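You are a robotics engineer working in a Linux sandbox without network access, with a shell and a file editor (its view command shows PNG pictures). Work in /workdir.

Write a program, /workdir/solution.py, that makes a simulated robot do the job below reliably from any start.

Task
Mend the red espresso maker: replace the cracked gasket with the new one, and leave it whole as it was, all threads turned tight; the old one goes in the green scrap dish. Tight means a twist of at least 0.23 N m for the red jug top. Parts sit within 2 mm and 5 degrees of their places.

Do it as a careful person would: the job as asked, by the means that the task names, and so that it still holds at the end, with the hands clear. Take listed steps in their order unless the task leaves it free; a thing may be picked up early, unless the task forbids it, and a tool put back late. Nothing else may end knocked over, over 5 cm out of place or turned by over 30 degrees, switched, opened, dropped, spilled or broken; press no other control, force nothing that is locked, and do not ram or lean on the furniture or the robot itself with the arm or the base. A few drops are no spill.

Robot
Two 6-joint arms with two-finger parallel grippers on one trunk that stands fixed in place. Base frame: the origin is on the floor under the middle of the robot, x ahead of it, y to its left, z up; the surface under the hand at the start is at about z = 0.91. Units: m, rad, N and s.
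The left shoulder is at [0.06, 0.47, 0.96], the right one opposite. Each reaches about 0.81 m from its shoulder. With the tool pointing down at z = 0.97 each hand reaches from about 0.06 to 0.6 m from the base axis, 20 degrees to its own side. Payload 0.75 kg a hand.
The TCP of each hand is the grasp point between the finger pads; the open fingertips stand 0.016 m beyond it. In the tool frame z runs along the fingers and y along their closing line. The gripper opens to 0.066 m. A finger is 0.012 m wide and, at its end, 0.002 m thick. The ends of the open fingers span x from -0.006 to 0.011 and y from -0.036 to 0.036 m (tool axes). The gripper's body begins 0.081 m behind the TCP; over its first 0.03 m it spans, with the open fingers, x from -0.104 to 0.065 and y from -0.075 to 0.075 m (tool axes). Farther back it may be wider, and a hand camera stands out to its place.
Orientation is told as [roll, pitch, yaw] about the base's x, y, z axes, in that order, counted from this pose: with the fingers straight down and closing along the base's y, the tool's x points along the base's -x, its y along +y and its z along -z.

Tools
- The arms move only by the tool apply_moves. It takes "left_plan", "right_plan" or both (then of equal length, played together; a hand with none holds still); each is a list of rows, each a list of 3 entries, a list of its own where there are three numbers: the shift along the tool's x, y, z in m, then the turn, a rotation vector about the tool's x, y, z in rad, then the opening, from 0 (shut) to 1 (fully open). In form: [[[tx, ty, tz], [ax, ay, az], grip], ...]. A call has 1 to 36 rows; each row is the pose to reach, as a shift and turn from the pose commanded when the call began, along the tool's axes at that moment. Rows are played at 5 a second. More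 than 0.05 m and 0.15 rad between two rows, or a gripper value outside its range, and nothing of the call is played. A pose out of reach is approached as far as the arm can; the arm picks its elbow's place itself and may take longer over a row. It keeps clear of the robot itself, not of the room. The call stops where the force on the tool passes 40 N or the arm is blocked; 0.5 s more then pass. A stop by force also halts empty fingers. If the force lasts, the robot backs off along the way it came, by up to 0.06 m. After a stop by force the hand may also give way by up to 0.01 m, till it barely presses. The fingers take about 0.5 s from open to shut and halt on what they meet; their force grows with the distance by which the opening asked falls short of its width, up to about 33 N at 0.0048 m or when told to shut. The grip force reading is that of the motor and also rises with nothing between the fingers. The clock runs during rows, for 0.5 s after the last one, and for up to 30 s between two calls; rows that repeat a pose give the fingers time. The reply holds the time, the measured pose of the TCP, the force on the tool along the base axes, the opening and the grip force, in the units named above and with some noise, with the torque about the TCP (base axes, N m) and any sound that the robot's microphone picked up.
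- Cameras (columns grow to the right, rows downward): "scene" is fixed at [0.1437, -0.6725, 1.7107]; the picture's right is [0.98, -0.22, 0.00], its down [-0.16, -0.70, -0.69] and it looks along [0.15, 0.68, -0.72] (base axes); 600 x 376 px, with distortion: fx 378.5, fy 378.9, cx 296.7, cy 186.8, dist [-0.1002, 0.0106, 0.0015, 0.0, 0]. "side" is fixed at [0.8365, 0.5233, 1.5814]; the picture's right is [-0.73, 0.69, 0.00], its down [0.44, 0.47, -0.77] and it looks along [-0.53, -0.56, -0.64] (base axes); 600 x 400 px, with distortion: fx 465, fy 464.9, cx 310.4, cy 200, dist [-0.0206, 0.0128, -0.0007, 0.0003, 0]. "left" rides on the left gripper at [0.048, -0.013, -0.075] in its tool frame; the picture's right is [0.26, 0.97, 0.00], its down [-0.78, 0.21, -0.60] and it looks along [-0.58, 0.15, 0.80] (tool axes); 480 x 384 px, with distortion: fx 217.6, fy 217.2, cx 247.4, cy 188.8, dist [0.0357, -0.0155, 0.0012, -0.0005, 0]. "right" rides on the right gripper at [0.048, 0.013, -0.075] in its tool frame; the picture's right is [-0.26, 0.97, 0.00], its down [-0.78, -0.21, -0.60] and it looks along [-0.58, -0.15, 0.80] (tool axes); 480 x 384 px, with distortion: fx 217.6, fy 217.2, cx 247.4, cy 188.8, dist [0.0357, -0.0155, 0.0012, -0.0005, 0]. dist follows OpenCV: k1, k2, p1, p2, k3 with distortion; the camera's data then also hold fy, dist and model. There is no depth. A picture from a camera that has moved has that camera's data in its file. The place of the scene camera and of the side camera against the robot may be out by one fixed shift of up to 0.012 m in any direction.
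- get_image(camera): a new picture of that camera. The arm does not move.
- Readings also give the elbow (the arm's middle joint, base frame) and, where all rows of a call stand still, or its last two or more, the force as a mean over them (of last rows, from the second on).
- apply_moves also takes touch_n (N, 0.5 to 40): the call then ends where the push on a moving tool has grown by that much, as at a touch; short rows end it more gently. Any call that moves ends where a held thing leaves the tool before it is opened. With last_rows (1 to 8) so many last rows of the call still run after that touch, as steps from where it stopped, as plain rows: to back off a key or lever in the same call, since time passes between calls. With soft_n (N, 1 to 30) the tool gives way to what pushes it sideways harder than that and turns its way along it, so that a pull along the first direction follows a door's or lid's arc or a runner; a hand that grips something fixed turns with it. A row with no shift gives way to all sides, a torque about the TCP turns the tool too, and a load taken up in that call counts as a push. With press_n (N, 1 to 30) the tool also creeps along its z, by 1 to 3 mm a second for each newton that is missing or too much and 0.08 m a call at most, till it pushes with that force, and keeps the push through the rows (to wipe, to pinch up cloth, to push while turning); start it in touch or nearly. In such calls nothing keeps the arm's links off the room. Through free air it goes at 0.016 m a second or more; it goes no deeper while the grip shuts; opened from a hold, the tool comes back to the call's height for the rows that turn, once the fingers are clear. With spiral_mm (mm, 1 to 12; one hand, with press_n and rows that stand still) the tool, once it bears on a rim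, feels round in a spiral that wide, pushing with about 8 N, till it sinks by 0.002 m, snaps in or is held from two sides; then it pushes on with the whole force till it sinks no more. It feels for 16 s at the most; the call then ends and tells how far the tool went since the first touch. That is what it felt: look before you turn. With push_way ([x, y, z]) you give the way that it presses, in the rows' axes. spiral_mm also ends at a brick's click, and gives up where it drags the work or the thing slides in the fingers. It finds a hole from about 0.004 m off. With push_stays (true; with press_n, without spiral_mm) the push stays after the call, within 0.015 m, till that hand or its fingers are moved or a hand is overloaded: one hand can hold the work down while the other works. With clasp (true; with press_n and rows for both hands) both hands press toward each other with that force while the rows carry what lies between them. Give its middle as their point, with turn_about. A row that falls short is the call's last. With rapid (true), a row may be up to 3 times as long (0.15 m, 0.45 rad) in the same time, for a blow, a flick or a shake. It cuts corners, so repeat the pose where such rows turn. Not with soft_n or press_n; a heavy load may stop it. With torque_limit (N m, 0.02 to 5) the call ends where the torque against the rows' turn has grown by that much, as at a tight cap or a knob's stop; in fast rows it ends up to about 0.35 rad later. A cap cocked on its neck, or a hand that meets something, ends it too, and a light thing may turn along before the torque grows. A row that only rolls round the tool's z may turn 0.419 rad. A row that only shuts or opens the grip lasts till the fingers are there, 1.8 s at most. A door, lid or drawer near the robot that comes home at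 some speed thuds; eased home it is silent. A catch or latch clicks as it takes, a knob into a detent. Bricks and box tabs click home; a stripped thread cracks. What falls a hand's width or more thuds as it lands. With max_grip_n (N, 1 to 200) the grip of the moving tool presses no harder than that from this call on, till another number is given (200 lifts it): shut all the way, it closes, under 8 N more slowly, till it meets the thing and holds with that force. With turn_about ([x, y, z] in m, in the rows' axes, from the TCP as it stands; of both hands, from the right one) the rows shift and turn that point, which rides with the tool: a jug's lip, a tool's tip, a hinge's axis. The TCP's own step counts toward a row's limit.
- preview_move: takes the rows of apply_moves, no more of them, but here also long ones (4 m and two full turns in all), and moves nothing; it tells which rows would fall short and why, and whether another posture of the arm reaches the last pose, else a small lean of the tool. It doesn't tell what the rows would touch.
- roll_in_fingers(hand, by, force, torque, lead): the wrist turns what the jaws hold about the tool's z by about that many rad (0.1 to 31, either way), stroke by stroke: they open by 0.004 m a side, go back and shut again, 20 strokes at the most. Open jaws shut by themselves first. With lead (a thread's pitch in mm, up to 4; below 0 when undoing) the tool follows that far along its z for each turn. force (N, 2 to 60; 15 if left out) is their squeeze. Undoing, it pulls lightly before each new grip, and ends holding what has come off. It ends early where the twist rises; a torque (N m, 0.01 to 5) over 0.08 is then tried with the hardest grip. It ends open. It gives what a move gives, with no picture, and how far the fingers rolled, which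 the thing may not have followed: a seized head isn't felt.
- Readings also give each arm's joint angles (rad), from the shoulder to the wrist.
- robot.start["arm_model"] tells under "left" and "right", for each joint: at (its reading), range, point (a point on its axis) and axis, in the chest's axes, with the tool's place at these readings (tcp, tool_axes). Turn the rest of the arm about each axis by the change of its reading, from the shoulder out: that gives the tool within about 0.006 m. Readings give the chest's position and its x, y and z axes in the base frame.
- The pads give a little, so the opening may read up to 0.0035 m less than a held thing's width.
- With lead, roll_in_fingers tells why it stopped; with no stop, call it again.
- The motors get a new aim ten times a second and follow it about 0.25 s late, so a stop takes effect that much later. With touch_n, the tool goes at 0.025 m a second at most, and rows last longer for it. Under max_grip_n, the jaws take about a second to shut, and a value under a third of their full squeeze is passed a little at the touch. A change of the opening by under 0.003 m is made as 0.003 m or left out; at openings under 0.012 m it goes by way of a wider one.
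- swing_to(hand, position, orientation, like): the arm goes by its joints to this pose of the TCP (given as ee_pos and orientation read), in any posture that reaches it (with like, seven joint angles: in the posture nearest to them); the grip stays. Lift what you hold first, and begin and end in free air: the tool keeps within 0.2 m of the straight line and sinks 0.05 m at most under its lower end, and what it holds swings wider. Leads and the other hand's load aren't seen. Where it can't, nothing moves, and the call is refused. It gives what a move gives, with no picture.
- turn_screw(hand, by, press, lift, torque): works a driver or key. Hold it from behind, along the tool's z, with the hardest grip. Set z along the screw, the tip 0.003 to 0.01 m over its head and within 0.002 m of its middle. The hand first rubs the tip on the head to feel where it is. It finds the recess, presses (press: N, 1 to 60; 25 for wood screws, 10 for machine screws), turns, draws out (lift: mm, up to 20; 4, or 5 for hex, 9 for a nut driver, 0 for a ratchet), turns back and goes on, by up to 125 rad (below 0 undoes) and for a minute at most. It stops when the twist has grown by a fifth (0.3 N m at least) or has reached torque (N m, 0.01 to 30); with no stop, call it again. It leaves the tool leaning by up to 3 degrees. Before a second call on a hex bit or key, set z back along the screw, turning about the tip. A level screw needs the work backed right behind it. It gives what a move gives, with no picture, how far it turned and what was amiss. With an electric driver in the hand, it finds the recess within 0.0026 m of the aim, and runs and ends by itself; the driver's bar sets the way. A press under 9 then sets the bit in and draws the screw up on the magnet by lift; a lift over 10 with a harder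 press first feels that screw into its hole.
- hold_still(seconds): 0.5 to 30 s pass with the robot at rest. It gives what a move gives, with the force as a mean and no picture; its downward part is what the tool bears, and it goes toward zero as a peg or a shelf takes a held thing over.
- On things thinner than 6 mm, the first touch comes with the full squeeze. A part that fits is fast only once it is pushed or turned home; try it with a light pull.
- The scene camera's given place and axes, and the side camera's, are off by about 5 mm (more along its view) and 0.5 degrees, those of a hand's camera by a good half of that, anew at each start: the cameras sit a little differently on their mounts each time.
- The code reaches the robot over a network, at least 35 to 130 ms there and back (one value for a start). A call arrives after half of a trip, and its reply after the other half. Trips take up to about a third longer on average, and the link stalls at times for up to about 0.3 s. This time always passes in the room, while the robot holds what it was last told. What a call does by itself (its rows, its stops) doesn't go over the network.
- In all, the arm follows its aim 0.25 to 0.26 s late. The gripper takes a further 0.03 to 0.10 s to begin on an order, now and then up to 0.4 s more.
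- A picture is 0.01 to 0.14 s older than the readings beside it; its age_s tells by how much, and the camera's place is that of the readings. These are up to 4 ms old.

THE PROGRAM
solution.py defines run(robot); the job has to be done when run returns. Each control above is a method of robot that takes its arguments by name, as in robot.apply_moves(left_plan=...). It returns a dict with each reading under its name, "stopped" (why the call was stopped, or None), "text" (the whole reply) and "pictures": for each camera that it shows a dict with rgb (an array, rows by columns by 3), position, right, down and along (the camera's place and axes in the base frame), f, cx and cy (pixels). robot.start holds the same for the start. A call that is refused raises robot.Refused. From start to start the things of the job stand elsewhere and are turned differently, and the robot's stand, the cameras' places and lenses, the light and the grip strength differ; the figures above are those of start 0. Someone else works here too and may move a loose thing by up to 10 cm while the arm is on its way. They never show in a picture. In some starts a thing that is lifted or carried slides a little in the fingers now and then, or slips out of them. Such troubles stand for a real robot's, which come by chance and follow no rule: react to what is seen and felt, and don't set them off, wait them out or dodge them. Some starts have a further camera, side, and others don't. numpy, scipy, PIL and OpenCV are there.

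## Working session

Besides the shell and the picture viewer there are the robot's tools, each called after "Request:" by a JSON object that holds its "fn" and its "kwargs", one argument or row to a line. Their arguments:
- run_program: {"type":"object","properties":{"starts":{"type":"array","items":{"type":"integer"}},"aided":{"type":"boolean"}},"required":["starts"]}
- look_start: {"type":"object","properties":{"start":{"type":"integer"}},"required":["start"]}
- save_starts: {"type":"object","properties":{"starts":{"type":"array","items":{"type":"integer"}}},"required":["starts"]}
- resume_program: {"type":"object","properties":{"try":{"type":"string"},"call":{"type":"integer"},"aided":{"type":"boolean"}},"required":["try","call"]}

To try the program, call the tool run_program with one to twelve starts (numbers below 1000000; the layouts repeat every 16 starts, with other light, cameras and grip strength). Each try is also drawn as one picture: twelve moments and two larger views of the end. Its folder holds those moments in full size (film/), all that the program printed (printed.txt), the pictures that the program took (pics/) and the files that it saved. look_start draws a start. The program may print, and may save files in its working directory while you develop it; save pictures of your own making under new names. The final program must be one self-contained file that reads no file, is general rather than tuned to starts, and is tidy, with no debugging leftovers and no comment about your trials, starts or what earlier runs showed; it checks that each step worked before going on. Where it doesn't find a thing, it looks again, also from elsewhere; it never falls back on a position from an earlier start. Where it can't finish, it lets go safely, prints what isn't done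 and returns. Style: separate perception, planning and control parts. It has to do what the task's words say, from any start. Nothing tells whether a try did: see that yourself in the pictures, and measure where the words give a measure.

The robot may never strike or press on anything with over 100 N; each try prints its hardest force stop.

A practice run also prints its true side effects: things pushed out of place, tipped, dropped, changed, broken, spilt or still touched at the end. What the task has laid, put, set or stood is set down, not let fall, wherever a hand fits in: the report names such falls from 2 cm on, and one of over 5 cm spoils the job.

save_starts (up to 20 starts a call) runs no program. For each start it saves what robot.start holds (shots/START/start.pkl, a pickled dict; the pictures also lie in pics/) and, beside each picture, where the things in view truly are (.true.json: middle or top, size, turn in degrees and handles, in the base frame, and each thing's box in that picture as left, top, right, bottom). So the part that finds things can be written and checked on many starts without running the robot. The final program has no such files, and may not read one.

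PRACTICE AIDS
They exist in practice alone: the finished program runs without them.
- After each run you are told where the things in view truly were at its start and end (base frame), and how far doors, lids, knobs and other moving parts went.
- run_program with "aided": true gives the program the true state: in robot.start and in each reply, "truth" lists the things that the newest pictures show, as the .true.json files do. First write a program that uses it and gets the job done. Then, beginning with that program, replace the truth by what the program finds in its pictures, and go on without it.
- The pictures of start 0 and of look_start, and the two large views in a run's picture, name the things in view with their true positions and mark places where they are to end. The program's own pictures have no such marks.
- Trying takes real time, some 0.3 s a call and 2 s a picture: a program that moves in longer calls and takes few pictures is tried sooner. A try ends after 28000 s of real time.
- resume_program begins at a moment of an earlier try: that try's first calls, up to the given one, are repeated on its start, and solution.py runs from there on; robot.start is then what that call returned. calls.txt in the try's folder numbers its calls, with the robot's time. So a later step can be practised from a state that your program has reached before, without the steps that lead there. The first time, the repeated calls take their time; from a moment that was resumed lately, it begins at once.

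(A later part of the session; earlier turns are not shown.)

Request:
{"fn": "run_program", "kwargs": {
  "starts": [0,1,2,3,4,5,6,7],
  "aided": true
}}

```text
start 0: the program ran to its end; ended at 17 s after 14 calls; force stops 0; side effects: none; picture: runs/028_start0/film.png
truly, at the start (base frame, m): two-cup boiler middle [0.379, 0.115, 0.939], turned -136.0 degrees; new gasket middle [0.442, -0.023, 0.932], turned -96.0 degrees; red jug top middle [0.387, 0.123, 1.013], turned -136.0 degrees; scrap top [0.485, 0.299, 0.914], turned 148.0 degrees; green scrap dish middle [0.485, 0.299, 0.919], turned 148.0 degrees; spares box middle [0.442, -0.023, 0.92], turned -96.0 degrees; kitchen scale tare button middle [0.664, 0.185, 0.929], slid to -0.0 (shut 0.0, open 0.002)
truly, at the end (base frame, m): two-cup boiler middle [0.379, 0.115, 0.939], turned -136.0 degrees; new gasket middle [0.442, -0.023, 0.932], turned -96.0 degrees; red jug top middle [0.387, 0.123, 1.013], turned -136.0 degrees; scrap top [0.485, 0.299, 0.914], turned 148.0 degrees; green scrap dish middle [0.485, 0.299, 0.919], turned 148.0 degrees
truly, parts that move: kitchen scale tare button slides from 0 (shut) to 2 (open) mm: -0 at the start, -0 to -0 on the way, -0 at the end; top cutlery unit drawer slides from 0 (shut) to 475 (open) mm: 0 at the start, 0 to 0 on the way, 0 at the end
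left located True 341 [ 2.4 -0.2 -6.1] mm [ 4.03 -5.1   0.53] deg
left located True 713 [-3.5 -4.  -6.6] mm [ 2.83 -5.74  0.84] deg
left located True 835 [ 1.   3.7 -2.5] mm [ 6.02 -2.74  0.71] deg
right located True 253 [-0.6 -1.5  9.1] mm [0.24 1.53 2.41] deg
right located True 1083 [ 3.5 -2.8 10.7] mm [-0.03  1.49  2.47] deg
right located True 541 [-1.7 -0.5  8.1] mm [1.08 1.19 2.4 ] deg

start 1: the program ran to its end; ended at 16 s after 14 calls; force stops 0; side effects: none; picture: runs/028_start1/film.png
truly, at the start (base frame, m): two-cup boiler middle [0.381, 0.118, 0.939], turned -35.0 degrees; new gasket middle [0.332, -0.042, 0.932], turned -103.0 degrees; red jug top middle [0.372, 0.125, 1.013], turned -35.0 degrees; scrap top [0.441, 0.405, 0.914], turned -58.0 degrees; green scrap dish middle [0.441, 0.405, 0.919], turned -58.0 degrees; kitchen scale tare button middle [0.614, 0.185, 0.929], slid to -0.0 (shut 0.0, open 0.002); espresso cup middle [0.595, -0.27, 0.938], turned 150.0 degrees; spares box middle [0.332, -0.042, 0.92], turned -103.0 degrees; pantry cupboard drawer middle [0.49, 0.285, 0.781], slid to 0.0 (shut 0.0, open 0.475)
truly, at the end (base frame, m): two-cup boiler middle [0.381, 0.118, 0.939], turned -35.0 degrees; new gasket middle [0.332, -0.042, 0.932], turned -103.0 degrees; red jug top middle [0.372, 0.125, 1.013], turned -35.0 degrees; scrap top [0.441, 0.405, 0.914], turned -58.0 degrees; green scrap dish middle [0.441, 0.405, 0.919], turned -58.0 degrees; espresso cup middle [0.595, -0.27, 0.938], turned 150.0 degrees; pantry cupboard drawer middle [0.49, 0.285, 0.781], slid to 0.0 (shut 0.0, open 0.475); spares box middle [0.332, -0.042, 0.92], turned -103.0 degrees
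truly, parts that move: kitchen scale tare button slides from 0 (shut) to 2 (open) mm: -0 at the start, -0 to -0 on the way, -0 at the end; pantry cupboard drawer slides from 0 (shut) to 475 (open) mm: 0 at the start, 0 to 0 on the way, 0 at the end; top cutlery unit drawer slides from 0 (shut) to 475 (open) mm: 0 at the start, 0 to 0 on the way, 0 at the end
left located True 553 [20.7 20.3  5.5] mm [ 2.45  1.28 -4.87] deg
left located True 700 [22.6 19.8  5.5] mm [ 2.55  0.81 -4.91] deg
left located True 856 [21.8 19.4  7.9] mm [ 1.24  2.21 -5.09] deg
right located True 273 [9.9 8.1 0.8] mm [ 0.74  0.85 -0.27] deg
right located True 923 [11.1  7.   1.7] mm [ 0.51  1.01 -0.36] deg
right located True 496 [8.8 8.3 0.4] mm [ 0.98  0.56 -0.18] deg

start 2: the program ran to its end; ended at 16 s after 14 calls; force stops 0; side effects: none; picture: runs/028_start2/film.png
truly, at the start (base frame, m): two-cup boiler middle [0.358, 0.191, 0.939], turned -116.0 degrees; new gasket middle [0.386, -0.037, 0.932], turned -52.0 degrees; red jug top middle [0.363, 0.201, 1.013], turned -116.0 degrees; scrap top [0.364, 0.348, 0.914], turned -105.0 degrees; green scrap dish middle [0.364, 0.348, 0.919], turned -105.0 degrees; kitchen scale tare button middle [0.614, 0.185, 0.929], slid to -0.0 (shut 0.0, open 0.002); espresso cup middle [0.595, -0.27, 0.938], turned 150.0 degrees; pantry cupboard drawer middle [0.49, 0.285, 0.781], slid to 0.0 (shut 0.0, open 0.475); spares box middle [0.386, -0.037, 0.92], turned -52.0 degrees
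truly, at the end (base frame, m): two-cup boiler middle [0.358, 0.191, 0.939], turned -116.0 degrees; new gasket middle [0.386, -0.037, 0.932], turned -52.0 degrees; red jug top middle [0.363, 0.201, 1.013], turned -116.0 degrees; scrap top [0.364, 0.348, 0.914], turned -105.0 degrees; green scrap dish middle [0.364, 0.348, 0.919], turned -105.0 degrees; espresso cup middle [0.595, -0.27, 0.938], turned 150.0 degrees; pantry cupboard drawer middle [0.49, 0.285, 0.781], slid to 0.0 (shut 0.0, open 0.475)
truly, parts that move: kitchen scale tare button slides from 0 (shut) to 2 (open) mm: -0 at the start, -0 to -0 on the way, -0 at the end; pantry cupboard drawer slides from 0 (shut) to 475 (open) mm: 0 at the start, 0 to 0 on the way, 0 at the end; top cutlery unit drawer slides from 0 (shut) to 475 (open) mm: 0 at the start, 0 to 0 on the way, 0 at the end
left located True 421 [15.7  6.4  1. ] mm [1.23 1.23 0.33] deg
left located True 939 [16.3  1.7  0.4] mm [1.46 0.78 0.33] deg
left located True 983 [16.   5.   1.8] mm [0.43 1.44 0.31] deg
right located True 537 [ 2.1 -0.8 -0.1] mm [ 3.26 -0.   -0.4 ] deg
right located True 1087 [2.4 1.  0.1] mm [ 3.09  0.78 -0.31] deg
right located True 517 [ 3.  -2.1 -1.6] mm [ 2.67 -1.44 -0.33] deg

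start 3: the program ran to its end; ended at 17 s after 14 calls; force stops 0; side effects: none; picture: runs/028_start3/film.png
truly, at the start (base frame, m): two-cup boiler middle [0.451, 0.159, 0.939], turned -105.0 degrees; new gasket middle [0.334, 0.035, 0.932], turned -101.0 degrees; red jug top middle [0.454, 0.17, 1.013], turned -105.0 degrees; scrap top [0.463, 0.33, 0.914], turned 15.0 degrees; green scrap dish middle [0.463, 0.33, 0.919], turned 15.0 degrees; kitchen scale tare button middle [0.614, 0.235, 0.929], slid to -0.0 (shut 0.0, open 0.002); spares box middle [0.334, 0.035, 0.92], turned -101.0 degrees; pantry cupboard drawer middle [0.49, 0.335, 0.781], slid to 0.0 (shut 0.0, open 0.475); espresso cup middle [0.595, -0.22, 0.938], turned 150.0 degrees; kitchen scale middle [0.7, 0.29, 0.919], turned -90.0 degrees
truly, at the end (base frame, m): two-cup boiler middle [0.451, 0.159, 0.939], turned -105.0 degrees; new gasket middle [0.334, 0.035, 0.932], turned -101.0 degrees; red jug top middle [0.454, 0.17, 1.013], turned -105.0 degrees; scrap top [0.463, 0.33, 0.914], turned 15.0 degrees; green scrap dish middle [0.463, 0.33, 0.919], turned 15.0 degrees; pantry cupboard drawer middle [0.49, 0.335, 0.781], slid to 0.0 (shut 0.0, open 0.475); espresso cup middle [0.595, -0.22, 0.938], turned 150.0 degrees; kitchen scale tare button middle [0.614, 0.235, 0.929], slid to -0.0 (shut 0.0, open 0.002); spares box middle [0.334, 0.035, 0.92], turned -101.0 degrees
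truly, parts that move: kitchen scale tare button slides from 0 (shut) to 2 (open) mm: -0 at the start, -0 to -0 on the way, -0 at the end; pantry cupboard drawer slides from 0 (shut) to 475 (open) mm: 0 at the start, 0 to 0 on the way, 0 at the end; top cutlery unit drawer slides from 0 (shut) to 475 (open) mm: 0 at the start, 0 to 0 on the way, 0 at the end
left located True 314 [-16.    4.4   0.4] mm [-0.94 -0.54 -1.1 ] deg
left located True 499 [-16.    4.5   1.5] mm [-1.02 -0.39 -1.06] deg
left located True 853 [-15.3   4.2  -1.4] mm [-0.55 -1.04 -1.12] deg
right located True 184 [-10.4  10.    6.4] mm [ 2.07  3.1  -2.2 ] deg
right located True 716 [-10.8   3.8   5.7] mm [ 1.61  3.38 -1.87] deg
right located True 401 [-10.1  12.5   4.6] mm [ 3.3   1.4  -2.05] deg

start 4: the program ran to its end; ended at 16 s after 14 calls; force stops 0; side effects: none; picture: runs/028_start4/film.png
truly, at the start (base frame, m): two-cup boiler middle [0.355, 0.215, 0.939], turned -54.0 degrees; new gasket middle [0.316, -0.045, 0.932], turned -87.0 degrees; red jug top middle [0.348, 0.224, 1.013], turned -54.0 degrees; scrap top [0.393, 0.355, 0.914], turned -74.0 degrees; green scrap dish middle [0.393, 0.355, 0.919], turned -74.0 degrees; espresso cup middle [0.595, -0.27, 0.938], turned 150.0 degrees; pantry cupboard drawer middle [0.49, 0.285, 0.781], slid to 0.0 (shut 0.0, open 0.475)
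truly, at the end (base frame, m): two-cup boiler middle [0.355, 0.215, 0.939], turned -54.0 degrees; new gasket middle [0.316, -0.045, 0.932], turned -87.0 degrees; red jug top middle [0.348, 0.224, 1.013], turned -54.0 degrees; scrap top [0.393, 0.355, 0.914], turned -74.0 degrees; green scrap dish middle [0.393, 0.355, 0.919], turned -74.0 degrees; espresso cup middle [0.595, -0.27, 0.938], turned 150.0 degrees; spares box middle [0.316, -0.045, 0.92], turned -87.0 degrees; pantry cupboard drawer middle [0.49, 0.285, 0.781], slid to 0.0 (shut 0.0, open 0.475)
truly, parts that move: pantry cupboard drawer slides from 0 (shut) to 475 (open) mm: 0 at the start, 0 to 0 on the way, 0 at the end; kitchen scale tare button slides from 0 (shut) to 2 (open) mm: -0 at the start, -0 to -0 on the way, -0 at the end; top cutlery unit drawer slides from 0 (shut) to 475 (open) mm: 0 at the start, 0 to 0 on the way, 0 at the end
left located True 544 [  2.1 -10.5   4. ] mm [-2.96  0.11 -0.46] deg
left located True 943 [ 1.6 -9.4  4.3] mm [-3.1   0.59 -0.49] deg
left located True 975 [  3.4 -10.8   1.8] mm [-2.17 -1.55 -0.54] deg
right located True 470 [  2.1 -17.8   7. ] mm [0.56 2.23 0.97] deg
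right located True 1062 [  5.7 -20.1   7.8] mm [-0.    2.3   1.07] deg
right located True 534 [  1.6 -16.3   6.7] mm [1.79 1.78 0.99] deg

start 5: the program ran to its end; ended at 19 s after 14 calls; force stops 0; side effects: none; picture: runs/028_start5/film.png
truly, at the start (base frame, m): two-cup boiler middle [0.356, 0.046, 0.939], turned -94.0 degrees; new gasket middle [0.435, -0.077, 0.932], turned -87.0 degrees; red jug top middle [0.357, 0.058, 1.013], turned -94.0 degrees; scrap top [0.461, 0.187, 0.914], turned -12.0 degrees; spares box middle [0.435, -0.077, 0.92], turned -87.0 degrees; green scrap dish middle [0.461, 0.187, 0.919], turned -12.0 degrees; kitchen scale tare button middle [0.614, 0.135, 0.929], slid to -0.0 (shut 0.0, open 0.002); saucer middle [0.63, -0.14, 0.918], turned -90.0 degrees; top cutlery unit drawer middle [0.49, -0.198, 0.78], slid to 0.0 (shut 0.0, open 0.475)
truly, at the end (base frame, m): two-cup boiler middle [0.356, 0.046, 0.939], turned -94.0 degrees; new gasket middle [0.435, -0.077, 0.932], turned -87.0 degrees; red jug top middle [0.357, 0.058, 1.013], turned -94.0 degrees; scrap top [0.461, 0.187, 0.914], turned -12.0 degrees; green scrap dish middle [0.461, 0.187, 0.919], turned -12.0 degrees; espresso cup middle [0.595, -0.32, 0.938], turned 150.0 degrees; spares box middle [0.435, -0.077, 0.92], turned -87.0 degrees
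truly, parts that move: kitchen scale tare button slides from 0 (shut) to 2 (open) mm: -0 at the start, -0 to -0 on the way, -0 at the end; top cutlery unit drawer slides from 0 (shut) to 475 (open) mm: 0 at the start, 0 to 0 on the way, 0 at the end; pantry cupboard drawer slides from 0 (shut) to 475 (open) mm: 0 at the start, 0 to 0 on the way, 0 at the end
left located True 379 [-1.8 13.8  6.9] mm [ 0.48  0.63 -6.17] deg
left located True 853 [ 1.9 13.1  8.1] mm [ 0.53  0.46 -5.97] deg
left located True 1008 [ 0.5 11.6  5.1] mm [-0.21  0.87 -6.07] deg
right located True 446 [-8.   5.5  4.1] mm [ 2.66  0.38 -3.36] deg
right located True 984 [-9.2  5.7  2.6] mm [ 2.72  0.95 -3.18] deg
right located True 566 [-7.9  1.7  2.8] mm [ 2.64 -1.18 -3.13] deg

start 6: the program ran to its end; ended at 17 s after 14 calls; force stops 0; side effects: none; picture: runs/028_start6/film.png
truly, at the start (base frame, m): two-cup boiler middle [0.346, 0.201, 0.939], turned -146.0 degrees; new gasket middle [0.325, 0.072, 0.932], turned -80.0 degrees; red jug top middle [0.355, 0.207, 1.013], turned -146.0 degrees; scrap top [0.339, 0.379, 0.914], turned 178.0 degrees; green scrap dish middle [0.339, 0.379, 0.919], turned 178.0 degrees; spares box middle [0.325, 0.072, 0.92], turned -80.0 degrees
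truly, at the end (base frame, m): two-cup boiler middle [0.346, 0.201, 0.939], turned -146.0 degrees; new gasket middle [0.325, 0.072, 0.932], turned -80.0 degrees; red jug top middle [0.355, 0.207, 1.013], turned -146.0 degrees; scrap top [0.339, 0.379, 0.914], turned 178.0 degrees; green scrap dish middle [0.339, 0.379, 0.919], turned 178.0 degrees; spares box middle [0.325, 0.072, 0.92], turned -80.0 degrees; pantry cupboard drawer middle [0.49, 0.385, 0.781], slid to 0.0 (shut 0.0, open 0.475); kitchen scale tare button middle [0.614, 0.285, 0.929], slid to -0.0 (shut 0.0, open 0.002)
truly, parts that move: pantry cupboard drawer slides from 0 (shut) to 475 (open) mm: 0 at the start, 0 to 0 on the way, 0 at the end; kitchen scale tare button slides from 0 (shut) to 2 (open) mm: -0 at the start, -0 to -0 on the way, -0 at the end; top cutlery unit drawer slides from 0 (shut) to 475 (open) mm: 0 at the start, 0 to 0 on the way, 0 at the end
left located True 535 [24.6  5.5  5.7] mm [ 1.12 -1.07 -0.57] deg
left located True 732 [25.9 -1.5  3.8] mm [ 1.19 -1.41 -0.3 ] deg
left located True 794 [25.9  8.6  6.4] mm [ 1.33 -0.53 -0.29] deg
right located True 380 [ 6.1 -8.3 14.6] mm [ 2.09 -2.79  1.5 ] deg
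right located True 914 [ 7.9 -7.1 12.7] mm [ 2.61 -2.14  1.57] deg
right located True 464 [  9.  -17.7  17.8] mm [ 0.5  -3.35  1.34] deg

start 7: the program ran to its end; ended at 16 s after 14 calls; force stops 0; side effects: none; picture: runs/028_start7/film.png
truly, at the start (base frame, m): two-cup boiler middle [0.421, 0.177, 0.939], turned -100.0 degrees; new gasket middle [0.447, -0.022, 0.932], turned -92.0 degrees; red jug top middle [0.423, 0.188, 1.013], turned -100.0 degrees; scrap top [0.556, 0.311, 0.914], turned -101.0 degrees; green scrap dish middle [0.556, 0.311, 0.919], turned -101.0 degrees; espresso cup middle [0.645, -0.32, 0.938], turned 150.0 degrees; spares box middle [0.447, -0.022, 0.92], turned -92.0 degrees
truly, at the end (base frame, m): two-cup boiler middle [0.421, 0.177, 0.939], turned -100.0 degrees; new gasket middle [0.447, -0.022, 0.932], turned -92.0 degrees; red jug top middle [0.423, 0.188, 1.013], turned -100.0 degrees; scrap top [0.556, 0.311, 0.914], turned -101.0 degrees; green scrap dish middle [0.556, 0.311, 0.919], turned -101.0 degrees; espresso cup middle [0.645, -0.32, 0.938], turned 150.0 degrees
truly, parts that move: kitchen scale tare button slides from 0 (shut) to 2 (open) mm: -0 at the start, -0 to -0 on the way, -0 at the end; top cutlery unit drawer slides from 0 (shut) to 475 (open) mm: 0 at the start, 0 to 0 on the way, 0 at the end
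left located True 387 [ 6.1 10.2  0.3] mm [ 0.26 -0.71 -1.89] deg
left located True 891 [5.6 8.3 0.1] mm [ 0.12 -0.81 -1.73] deg
left located True 844 [ 7.4 12.1  0.3] mm [ 0.57 -0.36 -1.89] deg
right located True 202 [-0.4  2.8  0.7] mm [-0.3  -1.32  0.11] deg
right located True 850 [0.8 2.5 0.7] mm [ 0.21 -1.2   0.17] deg
right located True 474 [-0.3 -1.7  2.1] mm [-0.71 -1.03  0.2 ] deg
```

```bash
cd /workdir; ls runs | tail -9
```

```text
027_start0
028_start0
028_start1
028_start2
028_start3
028_start4
028_start5
028_start6
028_start7
```

```bash
cd /workdir; ls; wc -l src/*.py dev/*.py; cat src/a_geometry.py src/b_counter.py
```

```text
dev
pics
runs
shots
solution.py
src
start0
   121 src/a_geometry.py
   293 src/b_counter.py
   285 src/c_things.py
   123 src/d_chain.py
   118 src/e_plans.py
   213 src/f_arm.py
    41 dev/base.py
    50 dev/common.py
    11 dev/crank.py
    27 dev/e1.py
    70 dev/e10.py
    19 dev/e11.py
    15 dev/e12.py
    25 dev/e13.py
    33 dev/e14.py
    24 dev/e15.py
    27 dev/e16.py
    26 dev/e17.py
    28 dev/e18.py
    42 dev/e19.py
    24 dev/e2.py
    29 dev/e20.py
    35 dev/e21.py
    45 dev/e22.py
    10 dev/e23.py
    61 dev/e3.py
    33 dev/e4.py
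    25 dev/e5.py
    41 dev/e6.py
    68 dev/e7.py
    49 dev/e8.py
    66 dev/e9.py
     9 dev/h1.py
    15 dev/hm.py
    26 dev/hm2.py
    33 dev/hook.py
    25 dev/j1.py
    21 dev/j2.py
    24 dev/k1.py
     7 dev/k2.py
    35 dev/kin.py
    32 dev/lay.py
     3 dev/lib.py
   164 dev/loc.py
    14 dev/mont.py
     8 dev/ov.py
    28 dev/p1.py
    13 dev/p2.py
    14 dev/r1.py
    20 dev/r2.py
    39 dev/sp.py
    17 dev/t1.py
    19 dev/t2.py
    16 dev/t3.py
    17 dev/t4.py
    21 dev/t5.py
    31 dev/t6.py
     9 dev/t7.py
    67 dev/t8.py
    12 dev/v1.py
    15 dev/va.py
    31 dev/views.py
  2862 total
import math

import cv2
import numpy as np
from scipy.ndimage import map_coordinates
from scipy.optimize import least_squares
from scipy.spatial.transform import Rotation

HANDS = ("left", "right")
UP = np.array([0.0, 0.0, 1.0])
COUNTER = 0.91
FULL_OPENING = 0.066
TOOL_DOWN = np.diag([-1.0, 1.0, -1.0])


class Trouble(Exception):
    """A step did not work and could not be made good."""


# ----------------------------------------------------------------------------
# Geometry
# ----------------------------------------------------------------------------

def turn(vector):
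    return cv2.Rodrigues(np.asarray(vector, float))[0]


def turn_of(matrix):
    return Rotation.from_matrix(matrix).as_rotvec()


def squared_up(matrix):
    u, _, vt = np.linalg.svd(matrix)
    return u @ vt


def unit(vector):
    return vector / np.maximum(np.linalg.norm(vector, axis=-1, keepdims=True), 1e-12)


def norm(vector):
    return float(np.linalg.norm(vector))


def wrapped(angle):
    return (angle + math.pi) % (2 * math.pi) - math.pi


def heading(angle):
    return np.array([math.cos(angle), math.sin(angle), 0.0])


def bearing(vector):
    return math.atan2(vector[1], vector[0])


def tool_axes(roll, pitch, yaw):
    return Rotation.from_euler("xyz", [roll, pitch, yaw]).as_matrix() @ TOOL_DOWN


def circle(radius, height, count=72):
    angle = np.linspace(0, 2 * math.pi, count, endpoint=False)
    return np.c_[radius * np.cos(angle), radius * np.sin(angle), np.full(count, height)]


def disc(radius):
    return cv2.getStructuringElement(cv2.MORPH_ELLIPSE, (2 * radius + 1, 2 * radius + 1))


class Pose:
    """A place p and axes R (as columns)."""

    def __init__(self, p, R=None):
        self.p = np.array(p, float)
        self.R = np.eye(3) if R is None else np.array(R, float)

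    def __matmul__(self, other):
        return Pose(self.p + self.R @ other.p, self.R @ other.R)

    def inverse(self):
        return Pose(-self.R.T @ self.p, self.R.T)

    def outward(self, points):
        return np.asarray(points) @ self.R.T + self.p

    def inward(self, points):
        return (np.asarray(points) - self.p) @ self.R

    def shifted(self, shift):
        return Pose(self.p + shift, self.R)

    def nudged(self, step):
        return Pose(self.p + step[:3], turn(step[3:]) @ self.R)

    def step_to(self, other):
        return np.r_[other.p - self.p, turn_of(other.R @ self.R.T)]

    def swung(self, centre, vector):
        r = turn(vector)
        return Pose(centre + r @ (self.p - centre), r @ self.R)

    def spun(self, angle):
        return Pose(self.p, self.R @ turn(UP * angle))

    @property
    def height(self):
        return float(self.p[2] - COUNTER)

    @property
    def yaw(self):
        return bearing(self.R[:, 0])

    @property
    def tilt(self):
        return math.acos(min(1.0, self.R[2, 2]))


def upright(x, y, height=0.0, yaw=0.0):
    return Pose([x, y, COUNTER + height], turn(UP * yaw))


# ----------------------------------------------------------------------------
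# Perception: pictures, and where they were taken from
# ----------------------------------------------------------------------------

MAP_ORIGIN = np.array([0.22, -0.50])
MAP_SHAPE = (1140, 660)
MAP_STEP = 0.001
MAP_X, MAP_Y = np.meshgrid((MAP_ORIGIN[0] + MAP_STEP * np.arange(MAP_SHAPE[1])).astype(np.float32),
                           (MAP_ORIGIN[1] + MAP_STEP * np.arange(MAP_SHAPE[0])).astype(np.float32))


class View:
    """A picture with its lens and the best known pose of its camera."""

    def __init__(self, camera, picture):
        self.camera = camera
        self.rgb = np.asarray(picture["rgb"])[..., :3]
        self.height, self.width = self.rgb.shape[:2]
        self.focal = (float(picture["f"]), float(picture.get("fy", picture["f"])))
        self.centre = (float(picture["cx"]), float(picture["cy"]))
        self.distortion = [float(k) for k in picture.get("dist", [0] * 5)]
        self.told = Pose(picture["position"],
                         squared_up(np.array([picture["right"], picture["down"], picture["along"]]).T))
        self.pose = self.told
        self.located = False
        self.smooth = cv2.GaussianBlur(self.rgb.astype(np.float32), (0, 0), 0.6)
        self.light = self.smooth.mean(2)
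        self.level, self.tint = self._counter_colour()
        self.colour = self.smooth / (self.level * np.exp(self.tint))

    def _counter_colour(self):
        """Brightness and colour cast, taken from the bare counter."""
        spots = np.stack([MAP_X[200:1050:4, 80:430:4], MAP_Y[200:1050:4, 80:430:4]], -1).reshape(-1, 2)
        spots = np.c_[spots, np.full(len(spots), COUNTER)]
        pixels = self.project(spots)[self.shows(spots)].astype(int)
        rgb = self.smooth[pixels[:, 1], pixels[:, 0]] if len(pixels) > 50 else self.smooth[::4, ::4].reshape(-1, 3)
        light = rgb.mean(1) + 1
        cast = np.log((rgb + 1) / light[:, None])
        bare = (light > 0.6 * np.percentile(light, 85)) & (np.abs(cast).max(1) < 0.3)
        if bare.sum() < 20:
            bare[:] = True
        return float(np.median(light[bare])), np.median(cast[bare], 0).astype(np.float32)

    def pixels(self, local):
        depth = np.maximum(local[..., 2], 1e-4)
        x = np.clip(local[..., 0] / depth, -1.7, 1.7)
        y = np.clip(local[..., 1] / depth, -1.7, 1.7)
        k1, k2, p1, p2, k3 = self.distortion
        r2 = x * x + y * y
        gain = 1 + r2 * (k1 + r2 * (k2 + r2 * k3))
        u = x * gain + 2 * p1 * x * y + p2 * (r2 + 2 * x * x)
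        v = y * gain + p1 * (r2 + 2 * y * y) + 2 * p2 * x * y
        return np.stack([u * self.focal[0] + self.centre[0], v * self.focal[1] + self.centre[1]], -1)

    def project(self, points):
        return self.pixels(self.pose.inward(points))

    def inside(self, pixels, margin=2):
        return ((pixels[..., 0] > margin) & (pixels[..., 0] < self.width - 1 - margin)
                & (pixels[..., 1] > margin) & (pixels[..., 1] < self.height - 1 - margin))

    def shows(self, points):
        local = self.pose.inward(points)
        return (np.hypot(local[..., 0], local[..., 1]) < 1.6 * local[..., 2]) & self.inside(self.pixels(local))

    def rays(self, pixels):
        pixels = np.asarray(pixels, float)
        lens = np.array([[self.focal[0], 0, self.centre[0]], [0, self.focal[1], self.centre[1]], [0, 0, 1]])
        flat = cv2.undistortPoints(pixels.reshape(-1, 1, 2), lens, np.array(self.distortion)).reshape(pixels.shape)
        return np.concatenate([flat, np.ones(flat.shape[:-1] + (1,))], -1) @ self.pose.R.T

    def at_height(self, pixels, height):
        rays = self.rays(pixels)
        return self.pose.p + rays * ((COUNTER + height - self.pose.p[2]) / rays[..., 2:])

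    def sample(self, image, points):
        pixels = self.project(points)
        return map_coordinates(image, [pixels[..., 1], pixels[..., 0]], order=1, mode="nearest")

    def bare_counter(self):
        """Mask of what has the counter's colour, its small speckles included."""
        colour = cv2.GaussianBlur(self.colour, (0, 0), 0.8) + 0.06
        light = colour.mean(2)
        tinted = np.abs(np.log(colour / light[..., None])).max(2) > 0.17
        dark = light < 0.5
        large = cv2.morphologyEx((tinted | dark).astype(np.uint8), cv2.MORPH_OPEN, disc(5))
        bright = cv2.morphologyEx((tinted & ~dark).astype(np.uint8), cv2.MORPH_OPEN, disc(1))
        return ((cv2.dilate(large, disc(3)) | cv2.dilate(bright, disc(2))) == 0).astype(np.uint8)

    def speckles(self, blur=1.0):
        """The counter's pattern as seen from straight above: pattern, where it is valid, size of a pixel there."""
        p, R = self.pose.p.astype(np.float32), self.pose.R.astype(np.float32)
        x, y, drop = MAP_X - p[0], MAP_Y - p[1], np.float32(max(p[2] - COUNTER, 0.005))
        local = np.stack([x * R[0, k] + y * R[1, k] - drop * R[2, k] for k in range(3)], -1)
        pixels = self.pixels(local)
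        u, v = np.ascontiguousarray(pixels[..., 0]), np.ascontiguousarray(pixels[..., 1])
        depth = np.maximum(local[..., 2], 1e-3)
        size = np.sqrt(depth ** 3 / drop) / self.focal[0] * ((x * x + y * y) / drop ** 2 + 1) ** 0.125
        valid = (self.inside(pixels) & (np.hypot(local[..., 0], local[..., 1]) < 1.6 * local[..., 2]) & (size < 0.006)
                 & (cv2.remap(self.bare_counter(), u, v, cv2.INTER_NEAREST) > 0)).astype(np.float32)
        grey = cv2.remap(np.log(self.light + 0.1 * self.level), u, v, cv2.INTER_CUBIC)
        ground = cv2.GaussianBlur(grey * valid, (0, 0), 6) / (cv2.GaussianBlur(valid, (0, 0), 6) + 1e-3)
        return cv2.GaussianBlur((grey - ground) * valid, (0, 0), blur) * valid, valid, size


def match_speckles(known, seen, reach, half=16, stride=16, least=0.55):
    """Finds patches of one top view in another; gives their places on the counter in both."""
    side, rim = 2 * half + 1, half + reach
    usable = ((cv2.blur(seen[1], (side, side)) > 0.85) & (cv2.blur(known[1], (side, side)) > 0.6)
              & (cv2.blur(seen[0] ** 2, (side, side)) > 0.015 ** 2))
    pairs = []
    for y, x in np.argwhere(usable[rim:-rim:stride, rim:-rim:stride]) * stride + rim:
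        score = cv2.matchTemplate(known[0][y - rim:y + rim + 1, x - rim:x + rim + 1],
                                  seen[0][y - half:y + half + 1, x - half:x + half + 1], cv2.TM_CCOEFF_NORMED)
        _, best, _, (i, j) = cv2.minMaxLoc(score)
        if best > least and 0 < i < 2 * reach and 0 < j < 2 * reach:
            dx = 0.5 * (score[j, i + 1] - score[j, i - 1]) / (2 * best - score[j, i + 1] - score[j, i - 1] + 1e-9)
            dy = 0.5 * (score[j + 1, i] - score[j - 1, i]) / (2 * best - score[j + 1, i] - score[j - 1, i] + 1e-9)
            pairs.append((x + i - reach + dx, y + j - reach + dy, x, y))
    pairs = np.array(pairs).reshape(-1, 4)
    return MAP_ORIGIN + MAP_STEP * pairs[:, :2], MAP_ORIGIN + MAP_STEP * pairs[:, 2:]


def consistent(first, second, tolerance):
    """Keeps the matches that fit one plane."""
    if len(first) >= 10:
        found, keep = cv2.findHomography(second * 1000, first * 1000, cv2.RANSAC, tolerance * 1000, maxIters=3000)
        if found is not None and keep.sum() >= 10:
            return first[keep.ravel() > 0], second[keep.ravel() > 0]
    return first[:0], second[:0]


def on_counter(places):
    return np.c_[places, np.full(len(places), COUNTER)]


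def counter_hits(pose, local_rays):
    rays = local_rays @ pose.R.T
    return pose.p[:2] + rays[:, :2] * ((COUNTER - pose.p[2]) / rays[:, 2:])


class CounterMap:
    """A picture of the counter's speckles, made in this run, against which each camera is located."""

    WIDE = ((45, 22, 0.004, 1.5), (10, 18, 0.002, 1.2), (4, 16, 0.0012, 1.0))
    NARROW = ((12, 16, 0.002, 1.0), (4, 14, 0.001, 0.8))

    def __init__(self):
        self.views = []
        self._clear()

    def _clear(self):
        self.total = np.zeros(MAP_SHAPE, np.float32)
        self.weight = np.zeros(MAP_SHAPE, np.float32)

    def _paint(self, view):
        pattern, valid, size = view.speckles(0.7)
        weight = cv2.erode(valid, disc(2)) / (np.maximum(size, 0.0009) * 1000) ** 4
        self.total += pattern * weight
        self.weight += weight
        self.picture = (self.total / (self.weight + 1e-9), (self.weight > 0).astype(np.float32))

    def _repaint(self):
        self._clear()
        for view in self.views:
            self._paint(view)

    def add(self, view):
        view.located = True
        self.views.append(view)
        self._paint(view)

    def locate(self, view, wide=False):
        """Corrects the view's pose; tells whether that worked."""
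        guess = view.pose
        for stages in ([self.WIDE] if wide else [self.NARROW, self.WIDE]):
            for reach, half, tolerance, blur in stages:
                known, seen = match_speckles(self.picture, view.speckles(blur), reach, half, half - 2)
                tried = len(known)
                known, seen = consistent(known, seen, tolerance)
                if not len(known):
                    break
                rays = view.pose.inward(on_counter(seen))
                fit = least_squares(
                    lambda step: np.r_[(counter_hits(guess.nudged(step), rays) - known).ravel() / (0.4 * tolerance),
                                       step / np.repeat([0.015, 0.06], 3)],
                    guess.step_to(view.pose), loss="soft_l1", x_scale=np.repeat([0.01, 0.03], 3))
                view.pose = guess.nudged(fit.x)
            view.matches = len(known)
            if len(known) >= max(25, 0.45 * tried) and norm(view.pose.p - guess.p) < 0.05:
                view.located = True
                return True
            view.pose = guess
        return False

    def adjust(self):
        """Adjusts the poses of all the map's views together, which also levels the map."""
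        views = self.views
        tops = [view.speckles() for view in views]
        links = []
        for i in range(len(views)):
            for j in range(i):
                first, second = consistent(*match_speckles(tops[i], tops[j], 5, 16, 24, 0.6), 0.0012)
                if len(first):
                    column, row = ((second - MAP_ORIGIN) / MAP_STEP).round().astype(int).T
                    spread = 0.0001 + 0.15 * np.hypot(tops[i][2][row, column], tops[j][2][row, column])
                    links.append((i, j, views[i].pose.inward(on_counter(first)),
                                  views[j].pose.inward(on_counter(second)), spread[:, None]))
        trust = np.array([np.repeat([0.012, 0.06] if view.camera in HANDS else [0.008, 0.01], 3) for view in views])

        def misfit(steps):
            steps = steps.reshape(-1, 6)
            poses = [view.told.nudged(step) for view, step in zip(views, steps)]
            parts = [(steps / trust).ravel()]
            for i, j, first, second, spread in links:
                size = ((poses[i].p[2] + poses[j].p[2] - 2 * COUNTER)
                        / (views[i].pose.p[2] + views[j].pose.p[2] - 2 * COUNTER))
                parts.append(((counter_hits(poses[i], first) - counter_hits(poses[j], second)) / spread / size).ravel())
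            return np.concatenate(parts)

        fit = least_squares(misfit, np.concatenate([view.told.step_to(view.pose) for view in views]),
                            loss="soft_l1", x_scale=np.tile(np.repeat([0.01, 0.03], 3), len(views)), max_nfev=12)
        for view, step in zip(views, fit.x.reshape(-1, 6)):
            view.pose = view.told.nudged(step)
        self._repaint()

    def rescale(self, centre, factor):
        for view in self.views:
            view.pose = Pose(centre + factor * (view.pose.p - centre), view.pose.R)
        self._repaint()


def strongest_fall(image, pixels, normals, reach, gap=1.0):
    """Along each normal, the place where the image falls most: offset, size of the fall, values before and after."""
    offsets = np.arange(-reach - gap, reach + gap + 0.01, 0.25)
    line = pixels[:, None] + offsets[None, :, None] * normals[:, None]
    values = map_coordinates(image, [line[..., 1], line[..., 0]], order=1, mode="nearest")
    span = int(round(8 * gap))
    fall = values[:, :-span] - values[:, span:]
    offsets = offsets[span // 2:-span // 2]
    best = (fall * (1 - 0.4 * (offsets / reach) ** 2)).argmax(1)
    rows = np.arange(len(pixels))
    peak = fall[rows, best]
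    weight = np.maximum(fall - 0.6 * peak[:, None], 0) * (np.abs(offsets - offsets[best][:, None]) < 1.6)
    found = (weight * offsets).sum(1) / (weight.sum(1) + 1e-9)
    return found, peak, values[rows, best], values[rows, best + span]


# Straight edges of a finger in tool axes, y counted outward from its tip's inner face: from, to, samples.
FINGER_EDGES = (((0.00937, 0.00045, 0.01717), (0.01621, 0.01637, -0.018), np.linspace(0.08, 1, 16)),
                ((-0.00052, 0.0, 0.01604), (0.00937, 0.00045, 0.01717), np.linspace(0.2, 0.8, 5)),
                ((-0.02361, 0.00634, -0.048), (-0.00052, 0.0, 0.01604), np.linspace(0, 0.93, 16)))


def fit_mount(nominal, views):
    """The hand camera's true pose in tool axes, from the fingers' outlines in its own pictures."""
    def outline(view):
        points, ways, sides = [], [], []
        for side in (-1, 1):
            for first, last, shares in FINGER_EDGES:
                first, last = ((np.array(end) + [0, view.opening / 2, 0]) * [1, side, 1] for end in (first, last))
                points += [first + share * (last - first) for share in shares]
                ways += [unit(last - first)] * len(shares)
                sides += [side] * len(shares)
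        return np.array(points), np.array(ways), np.array(sides)[:, None]

    step = np.zeros(6)
    for reach in (25, 25, 12, 6, 4, 3):
        mount, marks = nominal.nudged(step), []
        for view in views:
            points, ways, sides = outline(view)
            pixels = view.pixels(mount.inward(points))
            along = unit(view.pixels(mount.inward(points + 1e-4 * ways)) - pixels)
            normals = np.c_[along[:, 1], -along[:, 0]] * sides
            light = view.colour.max(2)
            offset = strongest_fall(-np.log(light + 0.15), pixels, normals, reach)[0]
            pixels = pixels + offset[:, None] * normals
            offset, _, inner, outer = strongest_fall(-light, pixels, normals, 1.5)
            good = view.inside(pixels, 3) & (outer < 1.5 * inner - 0.08)
            marks.append((view, points[good], (pixels + offset[:, None] * normals)[good], normals[good]))

        def misfit(step):
            mount = nominal.nudged(step)
            parts = [((view.pixels(mount.inward(points)) - pixels) * normals).sum(1) / 0.5
                     for view, points, pixels, normals in marks]
            return np.concatenate(parts + [step / np.repeat([0.003, 0.004], 3)])

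        fit = least_squares(misfit, step, loss="cauchy", f_scale=max(1.5, reach / 4), x_scale=0.003)
        step = fit.x
    good = int((np.abs(fit.fun[:-6]) < 1.5).sum())
    return nominal.nudged(step) if good >= 30 * len(views) else None
```

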